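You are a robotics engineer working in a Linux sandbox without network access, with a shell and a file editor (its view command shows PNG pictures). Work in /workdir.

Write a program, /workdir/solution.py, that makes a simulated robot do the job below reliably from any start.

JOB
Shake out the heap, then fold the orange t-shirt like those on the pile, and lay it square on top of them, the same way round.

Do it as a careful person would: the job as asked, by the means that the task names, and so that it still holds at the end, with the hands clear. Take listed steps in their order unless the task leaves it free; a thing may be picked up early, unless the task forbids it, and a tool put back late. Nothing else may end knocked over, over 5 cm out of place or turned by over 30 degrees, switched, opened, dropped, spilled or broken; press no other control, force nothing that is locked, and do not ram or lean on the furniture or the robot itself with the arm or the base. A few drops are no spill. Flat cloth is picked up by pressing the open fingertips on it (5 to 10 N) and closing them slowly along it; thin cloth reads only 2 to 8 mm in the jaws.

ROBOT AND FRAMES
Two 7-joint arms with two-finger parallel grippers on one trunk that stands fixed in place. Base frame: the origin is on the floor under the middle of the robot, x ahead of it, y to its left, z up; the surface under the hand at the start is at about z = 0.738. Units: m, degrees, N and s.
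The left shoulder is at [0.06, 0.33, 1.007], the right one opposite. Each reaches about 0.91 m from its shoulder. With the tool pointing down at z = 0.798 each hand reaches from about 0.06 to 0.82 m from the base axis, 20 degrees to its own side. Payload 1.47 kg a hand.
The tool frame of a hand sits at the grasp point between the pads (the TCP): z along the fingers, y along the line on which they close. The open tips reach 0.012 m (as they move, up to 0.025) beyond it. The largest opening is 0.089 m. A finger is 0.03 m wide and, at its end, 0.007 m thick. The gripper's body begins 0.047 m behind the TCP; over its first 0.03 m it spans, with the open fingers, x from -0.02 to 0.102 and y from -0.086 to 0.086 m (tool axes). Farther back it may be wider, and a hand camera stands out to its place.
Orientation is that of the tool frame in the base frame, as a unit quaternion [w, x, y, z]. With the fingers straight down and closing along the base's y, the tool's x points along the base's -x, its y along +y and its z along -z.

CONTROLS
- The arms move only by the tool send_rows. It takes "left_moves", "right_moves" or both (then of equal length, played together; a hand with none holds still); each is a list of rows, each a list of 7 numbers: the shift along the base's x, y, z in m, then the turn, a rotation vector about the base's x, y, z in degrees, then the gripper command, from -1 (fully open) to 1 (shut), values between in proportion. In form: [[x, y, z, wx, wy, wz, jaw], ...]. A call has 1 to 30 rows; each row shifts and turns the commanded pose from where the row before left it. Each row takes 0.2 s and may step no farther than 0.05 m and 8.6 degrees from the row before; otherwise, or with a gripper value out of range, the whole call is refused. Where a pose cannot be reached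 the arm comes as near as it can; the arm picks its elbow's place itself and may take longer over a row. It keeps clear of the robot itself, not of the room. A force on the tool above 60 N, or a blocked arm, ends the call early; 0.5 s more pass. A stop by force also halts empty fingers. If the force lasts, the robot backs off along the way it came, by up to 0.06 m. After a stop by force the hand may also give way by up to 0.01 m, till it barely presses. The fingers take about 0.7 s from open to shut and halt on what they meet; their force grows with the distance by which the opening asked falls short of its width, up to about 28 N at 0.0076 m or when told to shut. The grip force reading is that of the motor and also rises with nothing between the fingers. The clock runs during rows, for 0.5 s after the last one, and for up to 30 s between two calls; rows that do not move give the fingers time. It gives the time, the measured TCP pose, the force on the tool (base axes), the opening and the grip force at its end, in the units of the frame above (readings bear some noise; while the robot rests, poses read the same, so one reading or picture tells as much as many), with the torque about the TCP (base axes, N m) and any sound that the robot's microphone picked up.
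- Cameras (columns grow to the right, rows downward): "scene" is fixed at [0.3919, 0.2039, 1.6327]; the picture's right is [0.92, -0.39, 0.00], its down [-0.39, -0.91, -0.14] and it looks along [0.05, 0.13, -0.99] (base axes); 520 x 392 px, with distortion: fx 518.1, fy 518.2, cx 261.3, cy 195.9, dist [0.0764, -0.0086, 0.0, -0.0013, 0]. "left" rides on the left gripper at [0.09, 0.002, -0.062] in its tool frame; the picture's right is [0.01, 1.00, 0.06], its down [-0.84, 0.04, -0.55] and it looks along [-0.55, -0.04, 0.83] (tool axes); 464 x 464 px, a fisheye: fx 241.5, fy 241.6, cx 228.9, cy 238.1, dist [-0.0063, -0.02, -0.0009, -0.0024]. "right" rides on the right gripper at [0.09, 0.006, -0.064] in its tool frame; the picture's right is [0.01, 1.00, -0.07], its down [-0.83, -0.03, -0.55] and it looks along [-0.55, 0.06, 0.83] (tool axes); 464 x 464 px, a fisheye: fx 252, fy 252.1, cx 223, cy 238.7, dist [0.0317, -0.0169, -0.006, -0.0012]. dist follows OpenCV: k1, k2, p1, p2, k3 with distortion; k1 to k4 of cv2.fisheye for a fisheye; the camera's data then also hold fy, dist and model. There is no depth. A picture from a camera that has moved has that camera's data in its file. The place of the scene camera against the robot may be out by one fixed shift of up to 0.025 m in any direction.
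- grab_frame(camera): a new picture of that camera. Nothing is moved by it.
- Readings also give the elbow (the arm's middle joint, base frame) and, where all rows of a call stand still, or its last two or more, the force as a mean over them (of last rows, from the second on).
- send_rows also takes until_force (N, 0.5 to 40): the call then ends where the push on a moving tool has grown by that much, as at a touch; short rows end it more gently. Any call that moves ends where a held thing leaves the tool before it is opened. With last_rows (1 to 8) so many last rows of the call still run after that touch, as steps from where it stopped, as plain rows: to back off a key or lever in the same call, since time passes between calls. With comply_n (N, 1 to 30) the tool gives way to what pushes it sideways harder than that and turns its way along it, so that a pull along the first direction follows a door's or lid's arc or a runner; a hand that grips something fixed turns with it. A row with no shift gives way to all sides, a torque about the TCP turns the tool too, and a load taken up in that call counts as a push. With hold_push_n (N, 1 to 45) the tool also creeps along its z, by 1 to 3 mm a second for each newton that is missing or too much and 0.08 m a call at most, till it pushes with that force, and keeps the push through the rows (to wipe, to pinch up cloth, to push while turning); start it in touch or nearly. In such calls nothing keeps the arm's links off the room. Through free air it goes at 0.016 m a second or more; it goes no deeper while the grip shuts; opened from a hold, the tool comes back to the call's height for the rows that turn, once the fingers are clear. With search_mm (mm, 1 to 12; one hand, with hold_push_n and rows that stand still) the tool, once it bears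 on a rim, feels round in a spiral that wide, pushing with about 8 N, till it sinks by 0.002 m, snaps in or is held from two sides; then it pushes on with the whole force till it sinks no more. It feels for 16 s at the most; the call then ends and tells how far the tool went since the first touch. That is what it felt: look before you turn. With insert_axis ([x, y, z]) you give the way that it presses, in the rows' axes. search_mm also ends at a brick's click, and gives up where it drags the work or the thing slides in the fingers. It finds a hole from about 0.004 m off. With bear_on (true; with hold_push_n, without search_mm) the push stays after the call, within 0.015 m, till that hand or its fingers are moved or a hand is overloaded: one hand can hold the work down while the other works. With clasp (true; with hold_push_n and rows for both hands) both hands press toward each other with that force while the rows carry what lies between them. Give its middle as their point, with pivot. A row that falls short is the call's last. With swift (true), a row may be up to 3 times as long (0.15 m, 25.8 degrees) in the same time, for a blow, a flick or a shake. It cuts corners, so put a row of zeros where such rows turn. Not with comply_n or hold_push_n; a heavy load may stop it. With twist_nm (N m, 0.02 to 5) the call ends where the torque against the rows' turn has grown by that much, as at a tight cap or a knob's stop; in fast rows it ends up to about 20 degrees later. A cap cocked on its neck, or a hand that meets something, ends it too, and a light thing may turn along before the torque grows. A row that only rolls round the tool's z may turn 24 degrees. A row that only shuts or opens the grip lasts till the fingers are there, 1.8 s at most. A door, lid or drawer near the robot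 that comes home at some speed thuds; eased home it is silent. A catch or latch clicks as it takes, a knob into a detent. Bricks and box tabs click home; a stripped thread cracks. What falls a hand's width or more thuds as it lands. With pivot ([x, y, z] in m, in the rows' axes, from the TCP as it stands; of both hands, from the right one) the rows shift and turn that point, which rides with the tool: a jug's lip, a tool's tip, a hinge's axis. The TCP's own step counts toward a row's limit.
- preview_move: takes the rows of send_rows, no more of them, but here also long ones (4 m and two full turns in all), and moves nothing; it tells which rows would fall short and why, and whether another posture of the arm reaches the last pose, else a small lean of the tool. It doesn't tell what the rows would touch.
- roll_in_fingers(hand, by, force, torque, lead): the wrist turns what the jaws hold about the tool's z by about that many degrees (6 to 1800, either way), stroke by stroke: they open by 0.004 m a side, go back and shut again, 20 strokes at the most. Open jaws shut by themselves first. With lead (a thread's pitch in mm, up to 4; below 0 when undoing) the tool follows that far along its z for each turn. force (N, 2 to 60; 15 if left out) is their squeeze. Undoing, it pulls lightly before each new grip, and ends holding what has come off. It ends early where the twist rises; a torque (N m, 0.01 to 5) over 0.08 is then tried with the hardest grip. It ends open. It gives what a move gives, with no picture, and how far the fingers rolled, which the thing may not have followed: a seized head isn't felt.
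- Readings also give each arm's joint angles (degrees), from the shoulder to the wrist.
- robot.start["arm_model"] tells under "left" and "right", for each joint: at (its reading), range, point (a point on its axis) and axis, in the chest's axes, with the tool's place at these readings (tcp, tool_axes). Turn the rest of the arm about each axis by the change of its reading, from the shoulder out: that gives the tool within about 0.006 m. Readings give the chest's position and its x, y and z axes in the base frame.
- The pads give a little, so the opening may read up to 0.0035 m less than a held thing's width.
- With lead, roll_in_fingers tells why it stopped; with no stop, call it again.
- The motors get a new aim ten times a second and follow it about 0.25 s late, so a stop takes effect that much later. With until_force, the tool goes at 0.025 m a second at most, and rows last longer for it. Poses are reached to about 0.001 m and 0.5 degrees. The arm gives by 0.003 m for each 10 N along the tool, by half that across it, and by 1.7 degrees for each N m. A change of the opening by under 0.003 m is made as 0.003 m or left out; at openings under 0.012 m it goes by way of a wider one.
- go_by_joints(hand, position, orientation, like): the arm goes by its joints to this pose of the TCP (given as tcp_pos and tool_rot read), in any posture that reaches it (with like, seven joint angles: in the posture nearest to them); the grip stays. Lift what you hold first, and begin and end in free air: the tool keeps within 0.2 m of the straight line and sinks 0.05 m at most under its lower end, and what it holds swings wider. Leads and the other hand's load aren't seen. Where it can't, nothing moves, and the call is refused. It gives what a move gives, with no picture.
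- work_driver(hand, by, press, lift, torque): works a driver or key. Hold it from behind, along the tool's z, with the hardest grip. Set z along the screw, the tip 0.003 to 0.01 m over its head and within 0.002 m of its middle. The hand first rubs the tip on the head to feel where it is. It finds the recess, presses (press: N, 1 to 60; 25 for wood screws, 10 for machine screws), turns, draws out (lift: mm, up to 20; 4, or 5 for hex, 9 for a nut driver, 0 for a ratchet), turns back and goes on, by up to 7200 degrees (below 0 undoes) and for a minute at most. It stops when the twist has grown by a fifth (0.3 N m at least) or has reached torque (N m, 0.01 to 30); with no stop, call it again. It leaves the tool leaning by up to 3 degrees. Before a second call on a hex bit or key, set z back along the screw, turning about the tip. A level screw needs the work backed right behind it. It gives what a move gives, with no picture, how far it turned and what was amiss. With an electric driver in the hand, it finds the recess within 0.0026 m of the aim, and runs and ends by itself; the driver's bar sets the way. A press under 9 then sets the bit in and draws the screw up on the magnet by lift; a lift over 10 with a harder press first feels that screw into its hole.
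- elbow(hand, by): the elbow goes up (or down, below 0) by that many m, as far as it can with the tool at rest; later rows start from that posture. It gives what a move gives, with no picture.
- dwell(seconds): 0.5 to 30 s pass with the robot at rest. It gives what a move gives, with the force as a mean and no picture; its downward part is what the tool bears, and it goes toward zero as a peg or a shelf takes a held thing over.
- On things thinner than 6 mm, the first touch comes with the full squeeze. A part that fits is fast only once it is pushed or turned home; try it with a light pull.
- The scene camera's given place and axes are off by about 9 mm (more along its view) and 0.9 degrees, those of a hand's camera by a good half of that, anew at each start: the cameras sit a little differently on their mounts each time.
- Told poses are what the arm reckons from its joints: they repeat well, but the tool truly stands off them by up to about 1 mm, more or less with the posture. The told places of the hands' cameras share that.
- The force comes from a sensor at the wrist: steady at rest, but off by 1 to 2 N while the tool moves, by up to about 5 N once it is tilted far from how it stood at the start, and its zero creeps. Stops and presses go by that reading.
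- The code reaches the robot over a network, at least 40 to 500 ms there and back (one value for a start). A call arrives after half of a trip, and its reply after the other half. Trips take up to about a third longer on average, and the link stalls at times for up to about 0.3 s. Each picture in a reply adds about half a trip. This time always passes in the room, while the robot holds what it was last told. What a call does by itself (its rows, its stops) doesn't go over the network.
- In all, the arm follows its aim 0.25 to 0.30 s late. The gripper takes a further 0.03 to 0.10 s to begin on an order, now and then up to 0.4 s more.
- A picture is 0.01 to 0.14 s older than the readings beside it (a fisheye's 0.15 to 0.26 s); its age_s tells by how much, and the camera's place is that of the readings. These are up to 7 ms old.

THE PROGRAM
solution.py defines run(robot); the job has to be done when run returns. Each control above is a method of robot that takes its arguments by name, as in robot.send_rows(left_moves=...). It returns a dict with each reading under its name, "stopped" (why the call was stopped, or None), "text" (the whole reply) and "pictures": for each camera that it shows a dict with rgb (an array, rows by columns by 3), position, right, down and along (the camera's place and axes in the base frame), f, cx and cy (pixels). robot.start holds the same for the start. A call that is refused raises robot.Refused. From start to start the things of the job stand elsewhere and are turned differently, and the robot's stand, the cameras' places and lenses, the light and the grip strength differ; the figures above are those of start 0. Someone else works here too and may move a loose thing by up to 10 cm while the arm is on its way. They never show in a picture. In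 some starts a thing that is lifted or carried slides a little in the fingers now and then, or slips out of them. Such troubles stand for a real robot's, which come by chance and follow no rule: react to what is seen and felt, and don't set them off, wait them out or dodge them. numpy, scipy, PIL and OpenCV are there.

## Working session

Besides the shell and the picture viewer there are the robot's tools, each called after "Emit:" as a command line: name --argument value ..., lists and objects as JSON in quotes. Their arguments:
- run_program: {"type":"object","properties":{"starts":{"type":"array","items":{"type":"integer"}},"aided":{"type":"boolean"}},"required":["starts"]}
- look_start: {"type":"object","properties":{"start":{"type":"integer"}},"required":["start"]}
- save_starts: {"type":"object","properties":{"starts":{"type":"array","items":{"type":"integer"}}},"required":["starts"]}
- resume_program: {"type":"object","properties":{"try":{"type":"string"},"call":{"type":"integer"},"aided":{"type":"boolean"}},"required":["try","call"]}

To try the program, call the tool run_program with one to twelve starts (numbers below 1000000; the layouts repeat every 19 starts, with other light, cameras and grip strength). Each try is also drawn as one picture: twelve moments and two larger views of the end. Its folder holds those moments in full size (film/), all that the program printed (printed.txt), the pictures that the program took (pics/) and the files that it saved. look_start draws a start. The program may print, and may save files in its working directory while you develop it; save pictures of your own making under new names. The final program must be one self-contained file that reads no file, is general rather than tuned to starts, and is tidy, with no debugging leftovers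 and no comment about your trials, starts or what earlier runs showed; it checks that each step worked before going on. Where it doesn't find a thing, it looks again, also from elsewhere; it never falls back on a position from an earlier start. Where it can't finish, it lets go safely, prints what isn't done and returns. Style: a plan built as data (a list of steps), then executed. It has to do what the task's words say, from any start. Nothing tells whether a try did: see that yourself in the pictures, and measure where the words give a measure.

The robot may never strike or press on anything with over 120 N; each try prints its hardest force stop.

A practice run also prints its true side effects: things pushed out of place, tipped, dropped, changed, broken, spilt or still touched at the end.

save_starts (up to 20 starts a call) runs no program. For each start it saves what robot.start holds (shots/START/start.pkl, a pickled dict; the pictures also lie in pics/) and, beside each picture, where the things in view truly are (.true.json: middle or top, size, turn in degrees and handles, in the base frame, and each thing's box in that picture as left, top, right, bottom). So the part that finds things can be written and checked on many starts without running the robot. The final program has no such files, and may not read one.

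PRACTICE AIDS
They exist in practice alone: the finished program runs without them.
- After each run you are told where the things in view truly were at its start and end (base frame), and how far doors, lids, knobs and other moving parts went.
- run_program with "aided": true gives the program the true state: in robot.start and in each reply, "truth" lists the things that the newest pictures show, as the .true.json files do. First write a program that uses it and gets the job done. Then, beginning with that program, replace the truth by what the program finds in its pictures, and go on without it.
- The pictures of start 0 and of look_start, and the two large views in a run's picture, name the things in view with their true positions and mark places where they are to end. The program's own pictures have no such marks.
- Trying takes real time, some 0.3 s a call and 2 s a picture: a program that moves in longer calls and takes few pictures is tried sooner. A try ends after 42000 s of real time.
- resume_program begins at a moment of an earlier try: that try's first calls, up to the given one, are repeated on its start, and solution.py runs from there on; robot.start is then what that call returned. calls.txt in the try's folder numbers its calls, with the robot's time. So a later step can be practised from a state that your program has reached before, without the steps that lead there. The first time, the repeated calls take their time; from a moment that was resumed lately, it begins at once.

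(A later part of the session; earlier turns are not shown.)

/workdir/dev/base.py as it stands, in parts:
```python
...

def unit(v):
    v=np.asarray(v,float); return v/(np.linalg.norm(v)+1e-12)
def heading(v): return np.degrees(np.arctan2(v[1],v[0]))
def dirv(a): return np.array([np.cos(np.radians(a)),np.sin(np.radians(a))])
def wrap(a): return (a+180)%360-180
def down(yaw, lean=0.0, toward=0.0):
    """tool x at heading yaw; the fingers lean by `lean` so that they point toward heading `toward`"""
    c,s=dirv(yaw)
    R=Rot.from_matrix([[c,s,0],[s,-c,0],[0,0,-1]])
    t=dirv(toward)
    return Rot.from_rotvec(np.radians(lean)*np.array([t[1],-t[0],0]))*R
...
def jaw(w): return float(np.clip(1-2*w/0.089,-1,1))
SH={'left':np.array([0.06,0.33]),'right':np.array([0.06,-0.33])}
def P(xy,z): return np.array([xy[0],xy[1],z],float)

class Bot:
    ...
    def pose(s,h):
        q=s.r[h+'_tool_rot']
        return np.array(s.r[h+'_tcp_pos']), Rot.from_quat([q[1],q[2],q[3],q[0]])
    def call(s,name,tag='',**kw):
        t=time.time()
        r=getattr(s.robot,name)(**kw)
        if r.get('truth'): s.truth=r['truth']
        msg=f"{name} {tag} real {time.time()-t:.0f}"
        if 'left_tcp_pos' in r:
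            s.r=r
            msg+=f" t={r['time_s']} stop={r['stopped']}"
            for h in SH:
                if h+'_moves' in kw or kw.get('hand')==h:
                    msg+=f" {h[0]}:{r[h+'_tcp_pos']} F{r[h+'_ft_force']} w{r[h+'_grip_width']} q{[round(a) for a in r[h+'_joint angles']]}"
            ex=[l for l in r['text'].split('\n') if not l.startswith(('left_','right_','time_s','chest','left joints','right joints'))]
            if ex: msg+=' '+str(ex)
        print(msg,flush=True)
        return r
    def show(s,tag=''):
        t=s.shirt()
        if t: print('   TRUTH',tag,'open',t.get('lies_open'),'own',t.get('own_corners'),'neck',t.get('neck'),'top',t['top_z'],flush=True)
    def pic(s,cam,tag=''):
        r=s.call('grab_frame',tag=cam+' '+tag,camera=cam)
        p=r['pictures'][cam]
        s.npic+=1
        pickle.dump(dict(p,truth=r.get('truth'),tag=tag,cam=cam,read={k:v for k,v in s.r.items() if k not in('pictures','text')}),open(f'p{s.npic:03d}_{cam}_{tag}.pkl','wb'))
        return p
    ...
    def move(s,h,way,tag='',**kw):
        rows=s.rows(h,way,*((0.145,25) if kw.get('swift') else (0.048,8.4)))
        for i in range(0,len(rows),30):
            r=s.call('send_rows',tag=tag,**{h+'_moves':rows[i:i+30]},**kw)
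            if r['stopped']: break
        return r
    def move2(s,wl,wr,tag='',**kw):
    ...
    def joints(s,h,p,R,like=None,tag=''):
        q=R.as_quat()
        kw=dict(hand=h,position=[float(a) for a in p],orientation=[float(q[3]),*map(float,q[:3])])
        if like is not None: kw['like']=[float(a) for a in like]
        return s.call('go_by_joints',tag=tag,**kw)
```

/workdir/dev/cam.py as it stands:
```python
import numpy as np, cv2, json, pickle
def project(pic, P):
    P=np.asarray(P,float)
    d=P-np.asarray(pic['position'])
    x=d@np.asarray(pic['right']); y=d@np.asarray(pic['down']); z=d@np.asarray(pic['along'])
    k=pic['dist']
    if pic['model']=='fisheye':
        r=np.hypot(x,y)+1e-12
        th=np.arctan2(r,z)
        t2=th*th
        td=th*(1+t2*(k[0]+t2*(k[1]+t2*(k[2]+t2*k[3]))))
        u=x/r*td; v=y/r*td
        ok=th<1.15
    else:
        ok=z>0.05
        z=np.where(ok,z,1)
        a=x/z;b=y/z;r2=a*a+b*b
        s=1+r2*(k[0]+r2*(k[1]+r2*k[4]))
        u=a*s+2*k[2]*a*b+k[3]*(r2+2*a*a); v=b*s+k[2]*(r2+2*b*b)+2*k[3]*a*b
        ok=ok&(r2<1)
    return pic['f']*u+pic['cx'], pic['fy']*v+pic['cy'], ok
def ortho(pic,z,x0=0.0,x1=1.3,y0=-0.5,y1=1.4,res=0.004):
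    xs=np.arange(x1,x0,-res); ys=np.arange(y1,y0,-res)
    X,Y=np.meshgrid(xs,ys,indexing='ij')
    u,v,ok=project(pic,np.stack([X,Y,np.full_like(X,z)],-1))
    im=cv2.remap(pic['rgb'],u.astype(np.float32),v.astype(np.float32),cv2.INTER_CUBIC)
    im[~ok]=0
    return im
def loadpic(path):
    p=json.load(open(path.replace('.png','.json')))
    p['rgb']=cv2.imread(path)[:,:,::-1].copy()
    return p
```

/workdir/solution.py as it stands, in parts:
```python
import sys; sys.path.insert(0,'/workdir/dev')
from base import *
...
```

Emit:
run_program --starts '[0,1,2]' --aided true

```text
start 0: the program ran to its end; ended at 98 s after 47 calls; force stops 0; side effects: none; picture: runs/003_start0/film.png
truly, at the start (base frame, m): orange t-shirt middle [0.524, 0.34, 0.77], its own corners (two of the hem, then the upper outer ends) [[0.446, 0.345, 0.74], [0.518, 0.346, 0.74], [0.562, 0.237, 0.739], [0.479, 0.423, 0.739]], the middle of its top edge [0.605, 0.308, 0.743], 21% lying open; folded orange t-shirt middle [0.486, 0.068, 0.768]; folded orange t-shirt middle [0.489, 0.075, 0.748]
truly, at the end (base frame, m): orange t-shirt middle [0.49, 0.645, 0.75], its own corners (two of the hem, then the upper outer ends) [[0.452, 0.669, 0.752], [0.431, 0.885, 0.74], [0.386, 0.59, 0.739], [0.459, 0.48, 0.739]], the middle of its top edge [0.553, 0.49, 0.767], 45% lying open; folded orange t-shirt middle [0.486, 0.068, 0.768]; folded orange t-shirt middle [0.489, 0.075, 0.748]
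stop=None l:[0.45, 0.4203, 1.3206] F[-0.1, 0.2, -0.8] w0.004 q[-12, 15, -2, 31, 1, 133, -13]
grab_frame right hang2 real 2
   TRUTH hang open 0.14 own [[0.567, 0.436, 0.986], [0.408, 0.437, 0.827], [0.517, 0.371, 0.873], [0.43, 0.42, 1.304]] neck [0.43, 0.38, 1.109] top 1.315
send_rows lay real 65 t=69.2 stop=None l:[0.4503, 0.9128, 0.8728] F[0.5, 0.6, -0.5] w0.0599 q[-50, 58, -15, 46, 12, 77, -61]
send_rows view real 2 t=70.9 stop=None l:[0.3994, 0.5793, 1.2022] F[-0.1, -0.3, 0.4] w0.0887 q[-29, -14, -10, 95, 4, 89, -38]
grab_frame left top2 real 1
   TRUTH laid open 0.51 own [[0.486, 0.69, 0.743], [0.38, 0.48, 0.74], [0.531, 0.482, 0.75], [0.446, 0.942, 0.75]] neck [0.44, 0.707, 0.758] top 0.771
dwell  real 1 t=72.2 stop=None
send_rows over real 1 t=73.4 stop=None l:[0.3889, 0.498, 0.8135] F[0.5, -0.7, -0.3] w0.0396 q[-33, -3, 6, 149, 0, 34, 38]
send_rows near real 4 t=74.3 stop=None l:[0.3881, 0.4976, 0.7743] F[0.1, 0.1, 0.4] w0.0396 q[-33, 4, 6, 150, -1, 26, 39]
send_rows touch real 18 t=75.6 stop=stopped in row 4 (left hand): the force on the tool changed by as much as was asked; the commanded pose now lies on the row's line, as far along as the tool got l:[0.3882, 0.4986, 0.7659] F[-0.1, 0.6, 2.2] w0.0396 q[-33, 6, 5, 150, -1, 24, 39] ["stopped in row 4 (left hand): the force on the tool changed by as much as was asked; the commanded pose now lies on the row's line, as far along as the tool got"]
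send_rows pinch real 129 t=82.9 stop=None l:[0.3897, 0.4985, 0.7666] F[0.8, 0.5, 4.9] w0.0085 q[-32, 6, 5, 150, -1, 24, 39]
grab_frame left pinch3 real 3
send_rows lift real 31 t=85.2 stop=None l:[0.4483, 0.4198, 1.3177] F[-0.4, -0.4, -0.6] w0.0049 q[-17, 14, 7, 35, -2, 132, -12]
send_rows shake real 53 t=89.4 stop=None l:[0.45, 0.4204, 1.3205] F[-0.1, 0.0, -0.4] w0.0049 q[-16, 17, 6, 28, -3, 135, -12]
grab_frame right hang3 real 3
   TRUTH hang open 0.15 own [[0.471, 0.416, 1.072], [0.437, 0.43, 1.293], [0.393, 0.453, 0.991], [0.455, 0.496, 0.858]] neck [0.51, 0.361, 0.906] top 1.312
send_rows lay real 67 t=95.0 stop=None l:[0.4501, 0.8804, 0.872] F[0.2, 0.4, -0.5] w0.0605 q[-48, 48, -11, 64, 8, 69, -58]
send_rows view real 4 t=96.5 stop=None l:[0.4, 0.5795, 1.2019] F[-0.7, -0.5, 1.4] w0.0887 q[-34, -14, -6, 95, 6, 90, -39]
grab_frame left top3 real 1
   TRUTH laid open 0.45 own [[0.452, 0.669, 0.752], [0.431, 0.885, 0.74], [0.386, 0.59, 0.739], [0.459, 0.48, 0.739]] neck [0.553, 0.49, 0.767] top 0.789
dwell  real 1 t=97.8 stop=None
wall 1799031392.1335647

start 1: the program ran to its end; ended at 95 s after 47 calls; force stops 0; side effects: none; picture: runs/003_start1/film.png
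truly, at the start (base frame, m): orange t-shirt middle [0.48, 0.391, 0.784], its own corners (two of the hem, then the upper outer ends) [[0.473, 0.347, 0.751], [0.453, 0.398, 0.751], [0.471, 0.507, 0.75], [0.537, 0.351, 0.75]], the middle of its top edge [0.481, 0.421, 0.806], 19% lying open; folded orange t-shirt middle [0.44, 0.143, 0.779]; folded orange t-shirt middle [0.445, 0.149, 0.759]
truly, at the end (base frame, m): orange t-shirt middle [0.412, 0.667, 0.764], its own corners (two of the hem, then the upper outer ends) [[0.379, 0.44, 0.763], [0.405, 0.664, 0.751], [0.446, 0.918, 0.753], [0.439, 0.508, 0.75]], the middle of its top edge [0.447, 0.718, 0.751], 37% lying open; folded orange t-shirt middle [0.44, 0.143, 0.779]; folded orange t-shirt middle [0.445, 0.149, 0.759]
2, 0.4201, 1.3195] F[-0.2, -0.1, -0.6] w0.0048 q[-7, 15, -11, 32, 4, 133, -14]
grab_frame right hang2 real 5
   TRUTH hang open 0.11 own [[0.48, 0.426, 1.295], [0.458, 0.41, 1.269], [0.425, 0.343, 0.949], [0.5, 0.457, 1.035]] neck [0.385, 0.498, 0.936] top 1.314
send_rows lay real 79 t=67.5 stop=None l:[0.4509, 0.8039, 0.8843] F[-0.2, 0.0, 0.2] w0.0596 q[-31, 35, -26, 86, 16, 63, -59]
send_rows view real 4 t=69.0 stop=None l:[0.3996, 0.5801, 1.1989] F[0.2, -0.2, -0.4] w0.0888 q[-15, -15, -21, 96, 1, 89, -35]
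grab_frame left top2 real 1
   TRUTH laid open 0.36 own [[0.482, 0.81, 0.751], [0.448, 0.778, 0.762], [0.516, 0.465, 0.759], [0.46, 0.58, 0.75]] neck [0.359, 0.475, 0.751] top 0.809
dwell  real 1 t=70.1 stop=None
send_rows over real 1 t=71.9 stop=None l:[0.5063, 0.4818, 0.8246] F[-0.3, -0.4, 0.1] w0.04 q[-4, 13, -15, 127, 5, 40, -81]
send_rows near real 7 t=72.7 stop=None l:[0.5061, 0.4827, 0.7861] F[0.2, -0.1, -0.1] w0.04 q[-5, 18, -14, 128, 7, 35, -83]
send_rows touch real 21 t=74.1 stop=stopped in row 4 (left hand): the force on the tool changed by as much as was asked; the commanded pose now lies on the row's line, as far along as the tool got l:[0.5058, 0.4824, 0.7765] F[-0.1, 0.0, 1.5] w0.04 q[-5, 19, -14, 128, 8, 33, -83] ["stopped in row 4 (left hand): the force on the tool changed by as much as was asked; the commanded pose now lies on the row's line, as far along as the tool got"]
send_rows pinch real 122 t=81.1 stop=None l:[0.5058, 0.4821, 0.777] F[-0.9, 0.4, 4.9] w0.0084 q[-5, 19, -14, 128, 8, 33, -83]
grab_frame left pinch3 real 2
send_rows lift real 34 t=83.2 stop=None l:[0.4497, 0.4198, 1.3177] F[-0.5, 0.0, 0.4] w0.0048 q[-5, 13, -12, 36, 4, 131, -15]
send_rows shake real 50 t=86.6 stop=None l:[0.4498, 0.4207, 1.3204] F[-0.2, -0.2, -0.2] w0.0048 q[-5, 15, -14, 33, 5, 133, -16]
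grab_frame right hang3 real 2
   TRUTH hang open 0.11 own [[0.377, 0.398, 0.837], [0.489, 0.457, 1.001], [0.462, 0.421, 1.305], [0.427, 0.456, 0.887]] neck [0.46, 0.375, 1.101] top 1.32
send_rows lay real 81 t=92.0 stop=None l:[0.4503, 0.9024, 0.884] F[0.0, 0.4, 0.1] w0.0604 q[-44, 55, -25, 50, 21, 78, -64]
send_rows view real 2 t=94.3 stop=None l:[0.4004, 0.5812, 1.1971] F[-0.4, 0.1, 0.5] w0.0888 q[-12, -15, -22, 96, 0, 89, -34]
grab_frame left top3 real 1
   TRUTH laid open 0.37 own [[0.379, 0.44, 0.763], [0.405, 0.664, 0.751], [0.446, 0.918, 0.753], [0.439, 0.508, 0.75]] neck [0.447, 0.718, 0.751] top 0.787
dwell  real 1 t=95.4 stop=None
wall 1799031440.3406246

start 2: the program ran to its end; ended at 94 s after 47 calls; force stops 0; side effects: none; picture: runs/003_start2/film.png
truly, at the start (base frame, m): orange t-shirt middle [0.425, 0.317, 0.777], its own corners (two of the hem, then the upper outer ends) [[0.487, 0.31, 0.751], [0.462, 0.292, 0.751], [0.425, 0.234, 0.751], [0.423, 0.4, 0.751]], the middle of its top edge [0.373, 0.266, 0.764], 22% lying open; folded orange t-shirt middle [0.44, 0.075, 0.779]; folded orange t-shirt middle [0.442, 0.083, 0.759]
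truly, at the end (base frame, m): orange t-shirt middle [0.473, 0.654, 0.763], its own corners (two of the hem, then the upper outer ends) [[0.374, 0.443, 0.766], [0.489, 0.625, 0.751], [0.435, 0.911, 0.765], [0.537, 0.468, 0.769]], the middle of its top edge [0.412, 0.684, 0.766], 43% lying open; folded orange t-shirt middle [0.44, 0.075, 0.779]; folded orange t-shirt middle [0.442, 0.083, 0.759]
one l:[0.4508, 0.42, 1.3206] F[0.0, 0.1, 0.1] w0.0037 q[-8, 17, -10, 28, 4, 135, -15]
grab_frame right hang2 real 3
   TRUTH hang open 0.14 own [[0.393, 0.488, 1.011], [0.445, 0.433, 0.863], [0.369, 0.384, 0.881], [0.479, 0.419, 1.299]] neck [0.474, 0.367, 1.097] top 1.311
send_rows lay real 73 t=68.4 stop=None l:[0.4495, 0.877, 0.8839] F[0.1, 0.1, 0.2] w0.0605 q[-41, 48, -24, 63, 18, 72, -63]
send_rows view real 3 t=69.9 stop=None l:[0.4002, 0.5813, 1.197] F[0.1, 0.4, -1.0] w0.0887 q[-17, -15, -19, 96, 2, 89, -35]
grab_frame left top2 real 1
   TRUTH laid open 0.4 own [[0.413, 0.626, 0.751], [0.459, 0.467, 0.757], [0.41, 0.458, 0.763], [0.467, 0.895, 0.759]] neck [0.505, 0.681, 0.769] top 0.792
dwell  real 1 t=71.3 stop=None
send_rows over real 1 t=73.0 stop=None l:[0.412, 0.4778, 0.8243] F[0.4, -0.1, 0.9] w0.0405 q[-24, -2, 1, 146, 0, 36, 61]
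send_rows near real 5 t=73.9 stop=None l:[0.413, 0.4782, 0.7868] F[0.7, 0.5, 0.6] w0.0405 q[-24, 4, 1, 147, 0, 29, 61]
send_rows touch real 20 t=75.5 stop=stopped in row 4 (left hand): the force on the tool changed by as much as was asked; the commanded pose now lies on the row's line, as far along as the tool got l:[0.412, 0.4779, 0.7777] F[-0.2, 0.7, 3.1] w0.0394 q[-23, 6, 0, 147, 0, 27, 62] ["stopped in row 4 (left hand): the force on the tool changed by as much as was asked; the commanded pose now lies on the row's line, as far along as the tool got"]
send_rows pinch real 41 t=78.4 stop=None l:[0.4131, 0.4786, 0.778] F[1.0, 0.2, 4.9] w0.0041 q[-23, 6, 0, 147, 0, 27, 62]
grab_frame left pinch3 real 5
send_rows lift real 39 t=81.1 stop=None l:[0.4485, 0.4194, 1.3182] F[0.0, -0.1, -0.3] w0.0041 q[-11, 13, -2, 35, 0, 132, -13]
send_rows shake real 51 t=84.8 stop=None l:[0.4499, 0.4202, 1.3199] F[-0.3, -0.1, -0.7] w0.0041 q[-11, 16, -3, 30, 1, 134, -14]
grab_frame right hang3 real 3
   TRUTH hang open 0.12 own [[0.445, 0.356, 0.848], [0.455, 0.51, 0.997], [0.422, 0.417, 1.303], [0.523, 0.429, 0.868]] neck [0.465, 0.344, 1.101] top 1.314
send_rows lay real 78 t=90.4 stop=None l:[0.4499, 0.8919, 0.8828] F[0.0, 0.3, -0.3] w0.0605 q[-46, 51, -18, 57, 14, 74, -61]
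send_rows view real 5 t=92.7 stop=None l:[0.401, 0.5806, 1.2001] F[-0.4, 0.3, 0.3] w0.0887 q[-25, -14, -13, 95, 4, 90, -37]
grab_frame left top3 real 1
   TRUTH laid open 0.43 own [[0.374, 0.443, 0.766], [0.489, 0.625, 0.751], [0.435, 0.911, 0.765], [0.537, 0.468, 0.769]] neck [0.412, 0.684, 0.766] top 0.79
dwell  real 1 t=94.2 stop=None
wall 1799031288.4818544
```

```bash
cd /workdir && grep wall runs/003_*/printed.txt; sed -e 's/stopped in row[^[]*got/S/g' runs/003_start0/printed.txt | cut -c1-170 | head -40
cat > dev/mont.py <<'EOF'
import sys,glob,pickle,numpy as np,cv2
sys.path.insert(0,'/workdir/dev')
from cam import *
def tile(ims,n):
    h=max(i.shape[0] for i in ims); w=max(i.shape[1] for i in ims)
    ims=[np.pad(i,((0,h-i.shape[0]),(0,w-i.shape[1]),(0,0))) for i in ims]
    while len(ims)%n: ims.append(ims[0]*0)
    return np.vstack([np.hstack(ims[i:i+n]) for i in range(0,len(ims),n)])
if __name__=='__main__':
    n=int(sys.argv[1]); ims=[]
    for f in sys.argv[2:]:
        if f.endswith('.pkl'): im=pickle.load(open(f,'rb'))['rgb'][:,:,::-1].copy()
        else: im=cv2.imread(f)
        cv2.putText(im,f.split('runs/')[-1][:-4],(5,15),0,0.45,(0,255,255),1)
        ims.append(im)
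    cv2.imwrite('/tmp/m.png',tile(ims,n))
EOF
python3 dev/mont.py 4 $(for s in 0 1 2; do ls runs/003_start$s/*{hang2,top2,hang3,top3}.pkl; done)
```

```text
runs/003_start0/printed.txt:wall 1799030591.7037838
runs/003_start0/printed.txt:wall 1799031392.1335647
runs/003_start1/printed.txt:wall 1799030599.9134886
runs/003_start1/printed.txt:wall 1799031440.3406246
runs/003_start2/printed.txt:wall 1799030591.0048826
runs/003_start2/printed.txt:wall 1799031288.4818544
wall 1799030591.7037838
go_by_joints  real 3 t=4.2 stop=None l:[0.3997, 0.5803, 1.2001] F[0.2, -0.2, 0.1] w0.0887 q[-20, -14, -17, 95, 3, 90, -36]
go_by_joints  real 2 t=7.3 stop=None r:[0.4203, -0.0001, 1.0502] F[-0.1, 0.4, -0.3] w0.0887 q[10, 7, 4, 144, 114, 99, -152]
grab_frame left top0 real 1
send_rows  real 2 t=9.9 stop=None l:[0.4212, 0.6505, 0.7848] F[-0.2, 0.7, -0.3] w0.0887 q[-23, 20, -18, 125, 10, 36, -49]
send_rows  real 1 t=11.4 stop=None l:[0.4205, 0.6502, 0.7852] F[0.1, -0.2, -0.2] w0.0887 q[-23, 20, -18, 125, 10, 36, -49]
send_rows touch 0.089 real 1 t=13.8 stop=S l:[0.4192, 0.6498, 0.7509] F[0.2, -0.3, 0.5] w0.0887 q[-25, 25, -16, 126, 13, 31, -51] ["S"]
send_rows  real 1 t=15.2 stop=None l:[0.4197, 0.6497, 0.7849] F[0.2, -0.5, -0.1] w0.0599 q[-24, 20, -18, 126, 11, 35, -50]
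send_rows touch 0.06 real 1 t=17.2 stop=S l:[0.4196, 0.6499, 0.7599] F[0.0, -0.3, 0.5] w0.0599 q[-25, 23, -16, 126, 13, 32, -51] ["S"]
send_rows  real 1 t=18.6 stop=None l:[0.4204, 0.6494, 0.7847] F[0.3, 0.0, 0.0] w0.04 q[-24, 20, -18, 126, 10, 36, -49]
send_rows touch 0.04 real 1 t=20.6 stop=S l:[0.4207, 0.6502, 0.7629] F[0.2, 0.2, 0.1] w0.04 q[-24, 23, -17, 126, 12, 33, -50] ["S"]
send_rows  real 1 t=22.0 stop=None l:[0.4194, 0.6505, 0.7844] F[0.0, -0.1, -0.1] w0.02 q[-24, 20, -18, 126, 10, 36, -49]
send_rows touch 0.02 real 1 t=23.9 stop=S l:[0.42, 0.6502, 0.7638] F[0.2, 0.2, 0.0] w0.02 q[-25, 23, -17, 126, 12, 33, -50] ["S"]
send_rows  real 1 t=25.4 stop=None l:[0.4193, 0.6498, 0.7846] F[0.2, -0.1, -0.2] w0.0 q[-24, 20, -18, 126, 10, 36, -49]
send_rows touch 0.0 real 1 t=27.3 stop=S l:[0.4208, 0.6498, 0.7629] F[0.0, 0.1, 0.5] w0.0 q[-25, 23, -17, 126, 12, 33, -50] ["S"]
tcp z at touch shut 0.7629
send_rows  real 2 t=30.2 stop=None l:[0.5236, 0.3396, 0.9197] F[0.1, -0.1, 0.1] w0.0599 q[-1, 2, 0, 123, 0, 55, -1]
send_rows grab real 77 t=37.2 stop=None l:[0.5236, 0.3404, 0.8289] F[0.2, -0.3, 0.4] w0.0059 q[-1, 11, 0, 128, 0, 41, -1]
send_rows lift real 34 t=39.4 stop=None l:[0.4506, 0.4197, 1.3212] F[0.2, 0.0, -0.7] w0.0059 q[-9, 15, -7, 32, 2, 133, -14]
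send_rows shake real 63 t=43.1 stop=None l:[0.4502, 0.4202, 1.3195] F[0.7, 0.3, -0.9] w0.0059 q[-8, 14, -8, 34, 2, 132, -14]
grab_frame right hang1 real 3
   TRUTH hang open 0.16 own [[0.386, 0.385, 1.157], [0.427, 0.422, 1.191], [0.561, 0.391, 1.066], [0.352, 0.41, 1.068]] neck [0.463, 0.43, 1.064] top 1.329
send_rows lay real 85 t=48.3 stop=None l:[0.4499, 0.6764, 0.8729] F[0.2, 0.0, 0.1] w0.0596 q[-22, 17, -21, 113, 8, 51, -47]
send_rows view real 1 t=49.7 stop=None l:[0.3996, 0.5795, 1.2017] F[-0.2, -0.2, 0.7] w0.0884 q[-18, -14, -18, 95, 2, 90, -36]
grab_frame left top1 real 1
   TRUTH laid open 0.39 own [[0.35, 0.543, 0.757], [0.423, 0.581, 0.76], [0.563, 0.445, 0.744], [0.288, 0.475, 0.748]] neck [0.461, 0.465, 0.783] top 0.811
dwell  real 1 t=51.0 stop=None
send_rows over real 1 t=52.4 stop=None l:[0.3038, 0.4867, 0.8132] F[0.0, 0.0, 0.6] w0.0396 q[-25, -18, -8, 164, -5, 34, 6]
send_rows near real 4 t=53.2 stop=None l:[0.305, 0.4865, 0.7747] F[0.6, 0.2, 0.2] w0.0396 q[-24, -9, -9, 165, -4, 24, 6]
send_rows touch real 19 t=54.7 stop=S l:[0.3053, 0.4873, 0.7649] F[-0.2, -0.4, 1.9] w0.0396 q[-24, -6, -9, 165, -4, 21, 5] ["S"]
send_rows pinch real 35 t=57.3 stop=None l:[0.3053, 0.4878, 0.7654] F[-1.0, 0.7, 5.4] w0.004 q[-24, -6, -10, 165, -3, 21, 4]
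grab_frame left pinch2 real 3
send_rows lift real 29 t=59.9 stop=None l:[0.4495, 0.4186, 1.3178] F[0.4, 0.3, -0.2] w0.004 q[-12, 12, -1, 37, 0, 131, -13]
send_rows shake real 40 t=63.5 stop=None l:[0.45, 0.4203, 1.3206] F[-0.1, 0.2, -0.8] w0.004 q[-12, 15, -2, 31, 1, 133, -13]
grab_frame right hang2 real 2
   TRUTH hang open 0.14 own [[0.567, 0.436, 0.986], [0.408, 0.437, 0.827], [0.517, 0.371, 0.873], [0.43, 0.42, 1.304]] neck [0.43, 0.38, 1.109] top 1.315
send_rows lay real 65 t=69.2 stop=None l:[0.4503, 0.9128, 0.8728] F[0.5, 0.6, -0.5] w0.0599 q[-50, 58, -15, 46, 12, 77, -61]
send_rows view real 2 t=70.9 stop=None l:[0.3994, 0.5793, 1.2022] F[-0.1, -0.3, 0.4] w0.0887 q[-29, -14, -10, 95, 4, 89, -38]
grab_frame left top2 real 1
   TRUTH laid open 0.51 own [[0.486, 0.69, 0.743], [0.38, 0.48, 0.74], [0.531, 0.482, 0.75], [0.446, 0.942, 0.75]] neck [0.44, 0.707, 0.758] top 0.771
```

View /tmp/m.png

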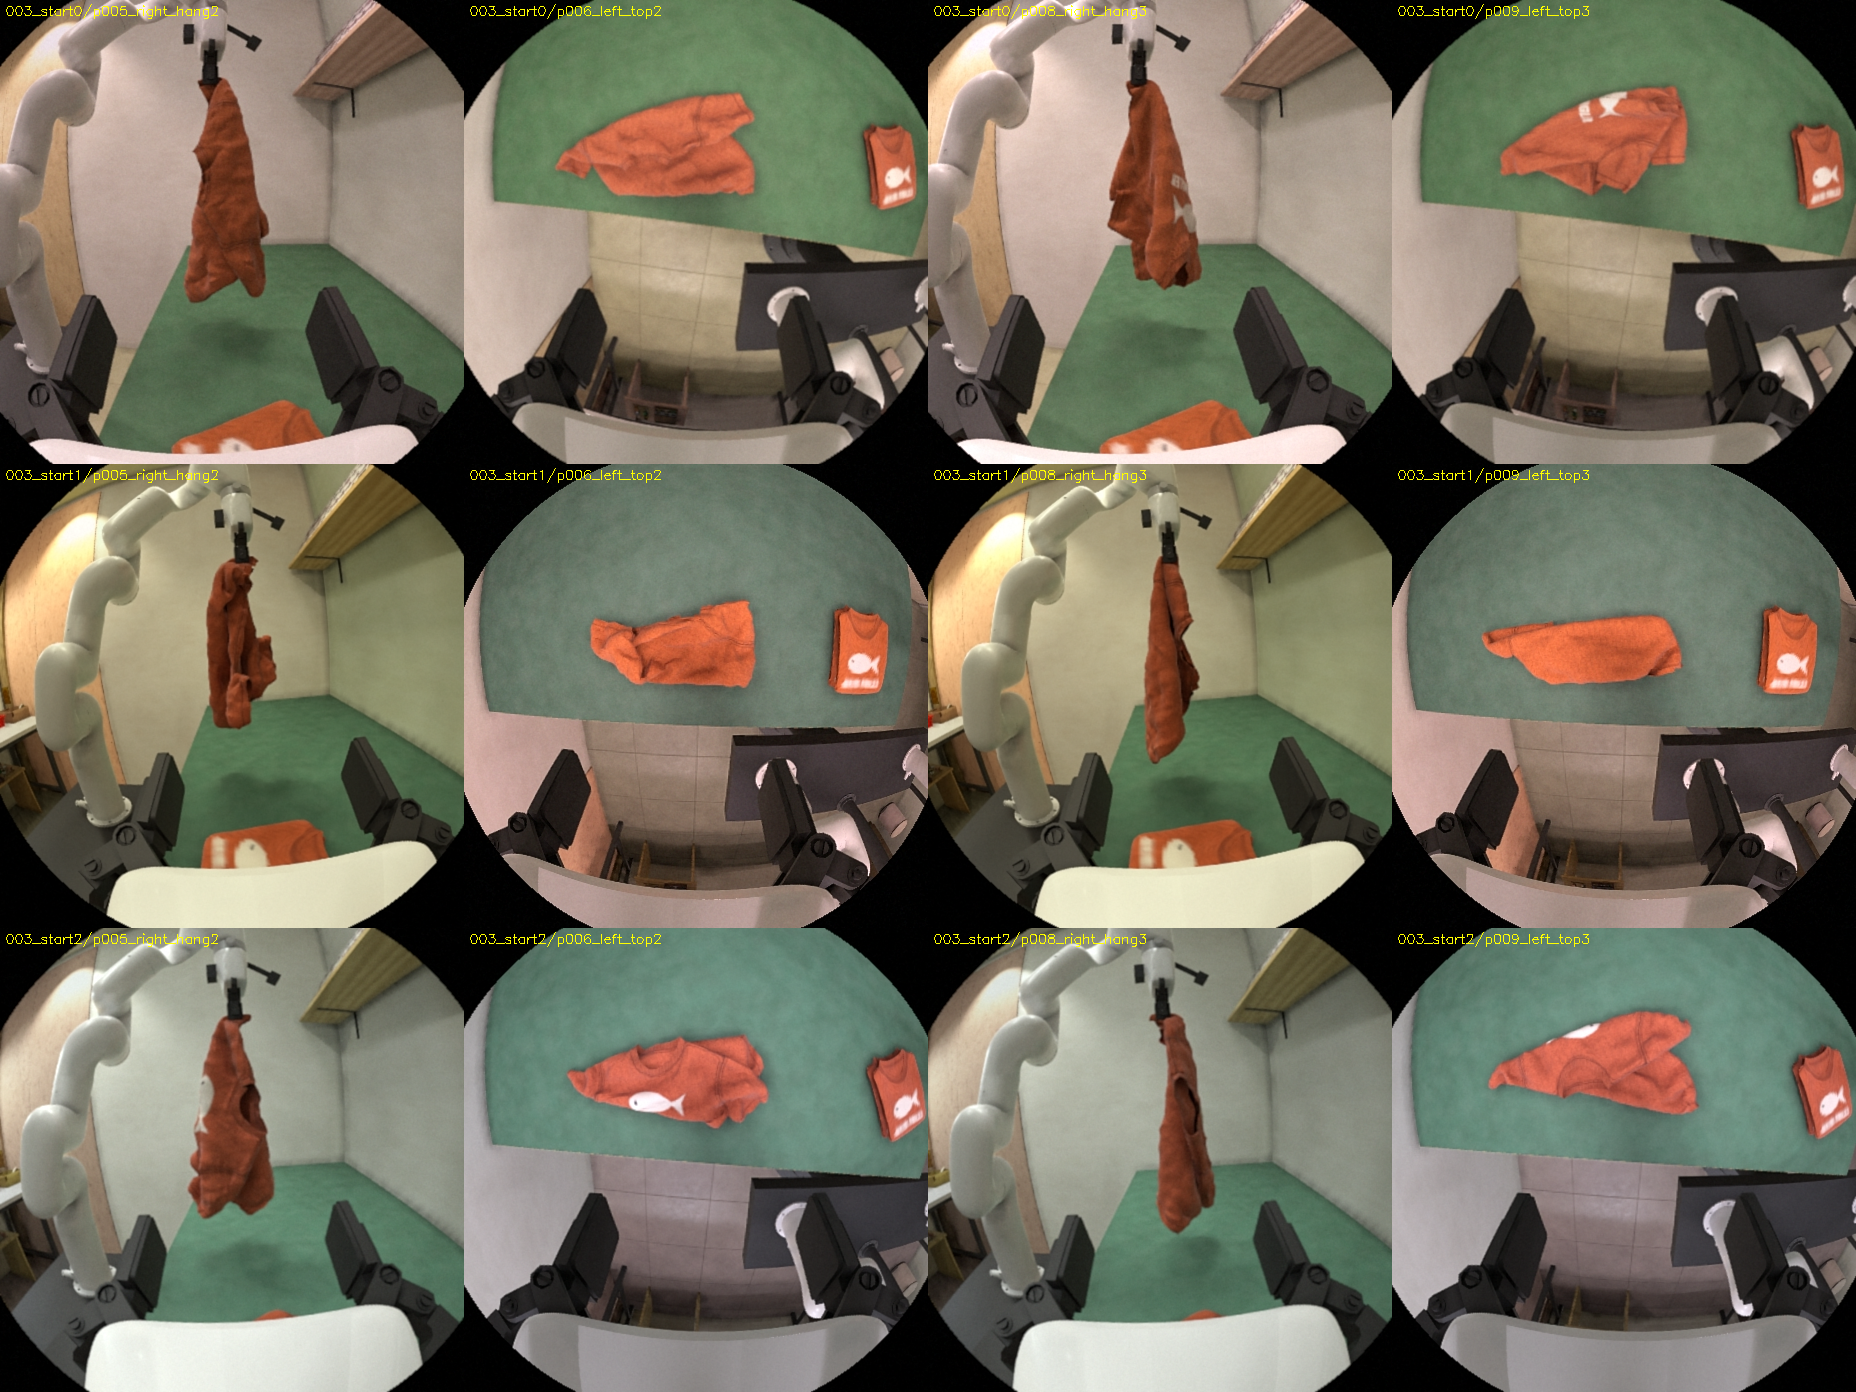

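```bash
cd /workdir && python3 - <<'EOF'
s=open('dev/base.py').read()
s=s.replace("def unit(v):","LOG=open('log.txt','a') if '/runs/' in os.getcwd() else None\ndef log(*a): print(*a,file=LOG,flush=True)\nnp.set_printoptions(precision=3,suppress=True,linewidth=200)\ndef unit(v):",1)
s=s.replace("print(msg,flush=True)","log(msg)").replace("print('   TRUTH'","log('   TRUTH'").replace("'top',t['top_z'],flush=True)","'top',t['top_z'])")
s=s.replace("stop={r['stopped']}","stop={(r['stopped'] or '')[:70]}").replace("'left joints','right joints'))]","'left joints','right joints','stopped in'))]")
open('dev/base.py','w').write(s)
EOF
cat > dev/vis.py <<'EOF'
import numpy as np, cv2
from scipy import ndimage as ndi
from cam import project
RES=0.002; X1=1.1; Y1=1.3; NX=525; NY=800
GX,GY=np.meshgrid(X1-RES*np.arange(NX),Y1-RES*np.arange(NY),indexing='ij')
def cell(p):
    p=np.asarray(p,float); return np.stack([(Y1-p[...,1])/RES,(X1-p[...,0])/RES],-1)
def place(c):
    c=np.asarray(c,float); return np.stack([X1-c[...,1]*RES,Y1-c[...,0]*RES],-1)
def top(pic,z):
    u,v,ok=project(pic,np.stack([GX,GY,np.full_like(GX,z)],-1))
    h,w=pic['rgb'].shape[:2]
    ok&=(u>=1)&(u<w-2)&(v>=1)&(v<h-2)
    if pic['model']=='fisheye': ok&=v<pic['cy']+22
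    im=cv2.remap(pic['rgb'],u.astype(np.float32),v.astype(np.float32),cv2.INTER_LINEAR)
    im[~ok]=0
    return im,ok
def classes(im,ok):
    f=cv2.GaussianBlur(im.astype(np.float32),(0,0),0.7)+4
    rg=np.log(f[...,0]/f[...,1])
    green=ok&(rg<-0.12)
    orange=ok&(rg>0.35)
    return rg,green,orange,f
def cloth(pic,z):
    im,ok=top(pic,z)
    rg,green,orange,f=classes(im,ok)
    green=ndi.binary_opening(green,iterations=2)
    lab,n=ndi.label(green); big=lab==1+np.argmax(ndi.sum(green,lab,range(1,n+1)))
    hull=cv2.convexHull(np.argwhere(big)[:,::-1].astype(np.int32))
    table=np.zeros(ok.shape,np.uint8); cv2.fillConvexPoly(table,hull,1)
    table=ndi.binary_erosion(table>0,iterations=4)
    g=np.median(f[big],0)
    white=table&ok&(f[...,0]>1.7*g[0])&(f[...,1]>1.15*g[1])
    m=orange|white|(table&ok&(rg>0.2))
    m=ndi.binary_opening(ndi.binary_closing(m,iterations=1),iterations=1)
    lab,n=ndi.label(m); out=[]
    for i in range(1,n+1):
        k=lab==i
        if k.sum()*RES**2>0.004 and (k&orange&table).sum()>0.3*k.sum(): out.append(ndi.binary_fill_holes(k))
    return im,out,table
def centre(m): return np.array([GX[m].mean(),GY[m].mean()])
def outline(m):
    cs,_=cv2.findContours(m.astype(np.uint8),cv2.RETR_EXTERNAL,cv2.CHAIN_APPROX_NONE)
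    return place(max(cs,key=len)[:,0])
def tip(m,frm,inset=0.018):
    o=outline(m); t=o[np.argmax(np.linalg.norm(o-frm,axis=1))]
    near=m&(np.hypot(GX-t[0],GY-t[1])<0.04)
    d=centre(near)-t; d/=np.linalg.norm(d)
    return t+d*inset,d
EOF
cat > solution.py <<'EOF'
import sys; sys.path.insert(0,'/workdir/dev')
from base import *
import vis

def lean_for(h,p,margin=0.63):
    D=np.linalg.norm(p[:2]-SH[h])
    best=(-1,0)
    for a in range(0,76,3):
        s,c=np.sin(np.radians(a)),np.cos(np.radians(a))
        dz=p[2]+0.247*c-0.076*s-1.007
        r=np.sqrt(max(margin**2-dz**2,0))+0.247*s+0.076*c
        if r>=D: return a
        best=max(best,(r,a))
    return best[1]

def run(robot):
    b=Bot(robot)
    N=int(os.getcwd().split('start')[-1].split('_')[0])
    log('wall',time.time())
    VIEW=(np.array([0.44,0.58,1.2]),down(0,15,0))
    RPARK=(np.array([0.36,0.10,1.05]),down(60,35,60))
    b.joints('left',*VIEW,like=[-36,0,0,80,0,70,-36])
    b.joints('right',*RPARK,like=[55,0,0,100,0,50,0])
    pile=np.array(b.pile()['centre'][:2])
    b.move('left',[([0.42,0.65,0.79],down(0),jaw(0.04))])
    b.move('left',[([0.42,0.65,0.73],None,None,10)],until_force=4,tag='touch')
    zt=b.pose('left')[0][2]; z0=zt-0.0245
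    def shirt(cam,tag):
        im,ms,_=vis.cloth(b.pic(cam,tag),z0+0.005); b.show(tag)
        ms=[m for m in ms if np.linalg.norm(vis.centre(m)-pile)>0.1] or ms
        return max(ms,key=np.sum)
    t=b.shirt(); c=t['centre']
    b.move('left',[([0.42,0.65,0.92],None,jaw(0.06)),(P(c,0.92),)])
    b.move('left',[(P(c,t['top_z']-0.018),),(P(c,t['top_z']-0.022),None,1.0,4)],tag='grab')
    START=np.array([0.40,max(pile[1]+0.16,0.29)]); DIR=dirv(80)
    def hang_lay(L,start,release):
        top=P(start+[0,0.03],min(zt+L+0.1,1.31))
        b.move('left',[(P(b.pose('left')[0],1.0),),(top,down(0)),(top-[0,0,0.1],),(top,),(top-[0,0,0.1],),(top-[0,0,0.02],)],swift=True,tag='lift')
        b.show('hang')
        t=b.shirt(); L=b.pose('left')[0][2]-min(c[2] for c in t['own_corners']+[t['neck']])
        end=start+DIR*(L-0.02)
        way=[(P(start,zt+L-0.03),),(P(start+DIR*L*0.5,zt+L*0.45),),(P(end,zt+0.02),)]
        if release: way+=[(P(end,zt+0.022),None,jaw(0.06),2),(P(end,zt+0.11),)]
        b.move('left',way,tag='lay')
        return end
    def grip_rot(h,q,d):
        az=heading(q-SH[h]); lean=lean_for(h,P(q,zt))
        yaw=heading(d)
        if abs(wrap(yaw-az))>90: yaw=wrap(yaw+180)
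        if lean>0: return down(az,lean,az),lean
        return down(yaw),0
    def pinch(h,q,d):
        R,lean=grip_rot(h,q,d); log('pinch',h,q,'lean',lean)
        b.move(h,[(P(q,zt+0.12),R,jaw(0.04)),(P(q,zt+0.045),)],swift=True,tag='over')
        b.move(h,[(P(q,zt+0.014),)],tag='near')
        b.move(h,[(P(q,zt-0.01),None,None,4)],until_force=5,tag='touch')
        p=b.pose(h)[0]
        b.move(h,[(p+[0.0003*(i+1),0,0],None,jaw(w)) for i,w in enumerate((0.03,0.02,0.01,0,0))],hold_push_n=6,tag='pinch')
        b.pic(h,'pinch')
    g=hang_lay(0.3,START+[0.05,0.1],True)
    b.move('left',[(*VIEW,-1)],swift=True,tag='view')
    q,d=vis.tip(shirt('left','top1'),g)
    pinch('left',q,d)
    g=hang_lay(0.5,START,True)
    b.move('left',[(*VIEW,-1)],swift=True,tag='view')
    m=shirt('left','top2')
    q,d=vis.tip(m,g); q2,d2=vis.tip(m,q)
    def spread(qr,dr,ql,dl,span,variant,tag):
        pinch('right',qr,dr); pinch('left',ql,dl)
        yr=max(pile[1]+0.16,0.24)
        line,trail,r_end={0:(90,0,[0.27,yr]),1:(90,0,[0.29,yr]),2:(125,35,[0.52,yr]),3:(10,100,[0.28,yr+0.03])}[variant]
        u=dirv(line); w=dirv(trail); r_end=np.array(r_end)
        def hands(s,z,span):
            pr=P(r_end+w*s,zt+z); pl=pr+P(u*span,0)
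            yl=line if line<100 else line-180
            return (pl,down(line,lean_for('left',pl,0.6),heading(pl[:2]-SH['left']))),(pr,down(line,40,heading(r_end-SH['right'])))
        def go(seq,span,**kw):
            hs=[hands(s[0],s[1],span) for s in seq]
            ex=[tuple(s[2:]) for s in seq]
            return b.move2([h[0]+e for h,e in zip(hs,ex)],[h[1]+e for h,e in zip(hs,ex)],**kw)
        s0={0:0.15,1:0.0,2:-0.22,3:-0.2}[variant]
        H=0.38
        pl,pr=b.pose('left')[0],b.pose('right')[0]
        hl,hr=hands(s0,H,span-0.03)
        b.move2([(pl+[0,0,0.25],),hl],[(pr+[0,0,0.25],),hr],swift=True,tag='lift2')
        b.move('left',[(hands(s0,H,span+0.08)[0][0],None,None,11)],until_force=3.5,tag='stretch')
        span=np.linalg.norm(b.pose('left')[0]-b.pose('right')[0])-0.012; log('span',span); b.show('stretched')
        go([(s0,H+0.1),(s0,H),(s0,H+0.1),(s0,H)],span,swift=True,tag='shake'); b.show('shaken')
        b.pic('right','held'); b.pic('scene','held')
        if variant==0: go([(0.31,0.32),(0.17,0.15),(0,0.015)],span,tag='lay2')
        else:
            go([(s0+0.14,H),(s0+0.28,H-0.02),(s0+0.28,H-0.16),(s0+0.25,H-0.29),(s0+0.22,0.04)],span,swift=True,tag='fling'); b.show('flung')
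            go([(-0.01,0.015)],span,tag='drag')
        pl,pr=b.pose('left')[0],b.pose('right')[0]
        b.move2([(pl+[0,0,0.002],None,jaw(0.05),2),(pl+[0,0,0.09],)],[(pr+[0,0,0.002],None,jaw(0.05),2),(pr+[0,-0.03,0.09],)],tag='release')
        b.move2([(*VIEW,-1)],[(*RPARK,-1)],swift=True,tag='view')
        return shirt('left',tag)
    m=spread(q,d,q2,d2,np.linalg.norm(q-q2),N%4,'top3')
    own=np.array(b.shirt()['own_corners'])[:,:2]
    i=int(np.argmin(np.linalg.norm(own-SH['right'],axis=1)))
    j={0:2,1:3,2:3,3:2}[i]
    def at(p):
        near=m&(np.hypot(vis.GX-p[0],vis.GY-p[1])<0.04); d=unit(vis.centre(near)-p); return p+0.02*d,d
    log('second',i,j)
    m=spread(*at(own[i]),*at(own[j]),0.41 if i>1 else 0.29,N%4,'top4')
    log('wall',time.time())
EOF
python3 - <<'EOF'
import sys; sys.path.insert(0,'/workdir/dev')
import vis,glob,pickle,cv2,numpy as np,time
from mont import tile
ims=[]
for f in sorted(glob.glob('/workdir/runs/003*/*top*.pkl')):
    p=pickle.load(open(f,'rb')); t=time.time()
    im,ms,tb=vis.cloth(p,0.75); t=time.time()-t
    im=im[:,:,::-1].copy()
    for m in ms+[tb]: cv2.polylines(im,[vis.cell(vis.outline(m)).astype(np.int32)],True,(255,255,0),1)
    ims.append(im[120:480,130:700])
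print(t)
cv2.imwrite('/tmp/m.png',cv2.resize(tile(ims,4),None,fx=0.7,fy=0.7,interpolation=cv2.INTER_AREA))
EOF
```

```text
0.07802963256835938
```

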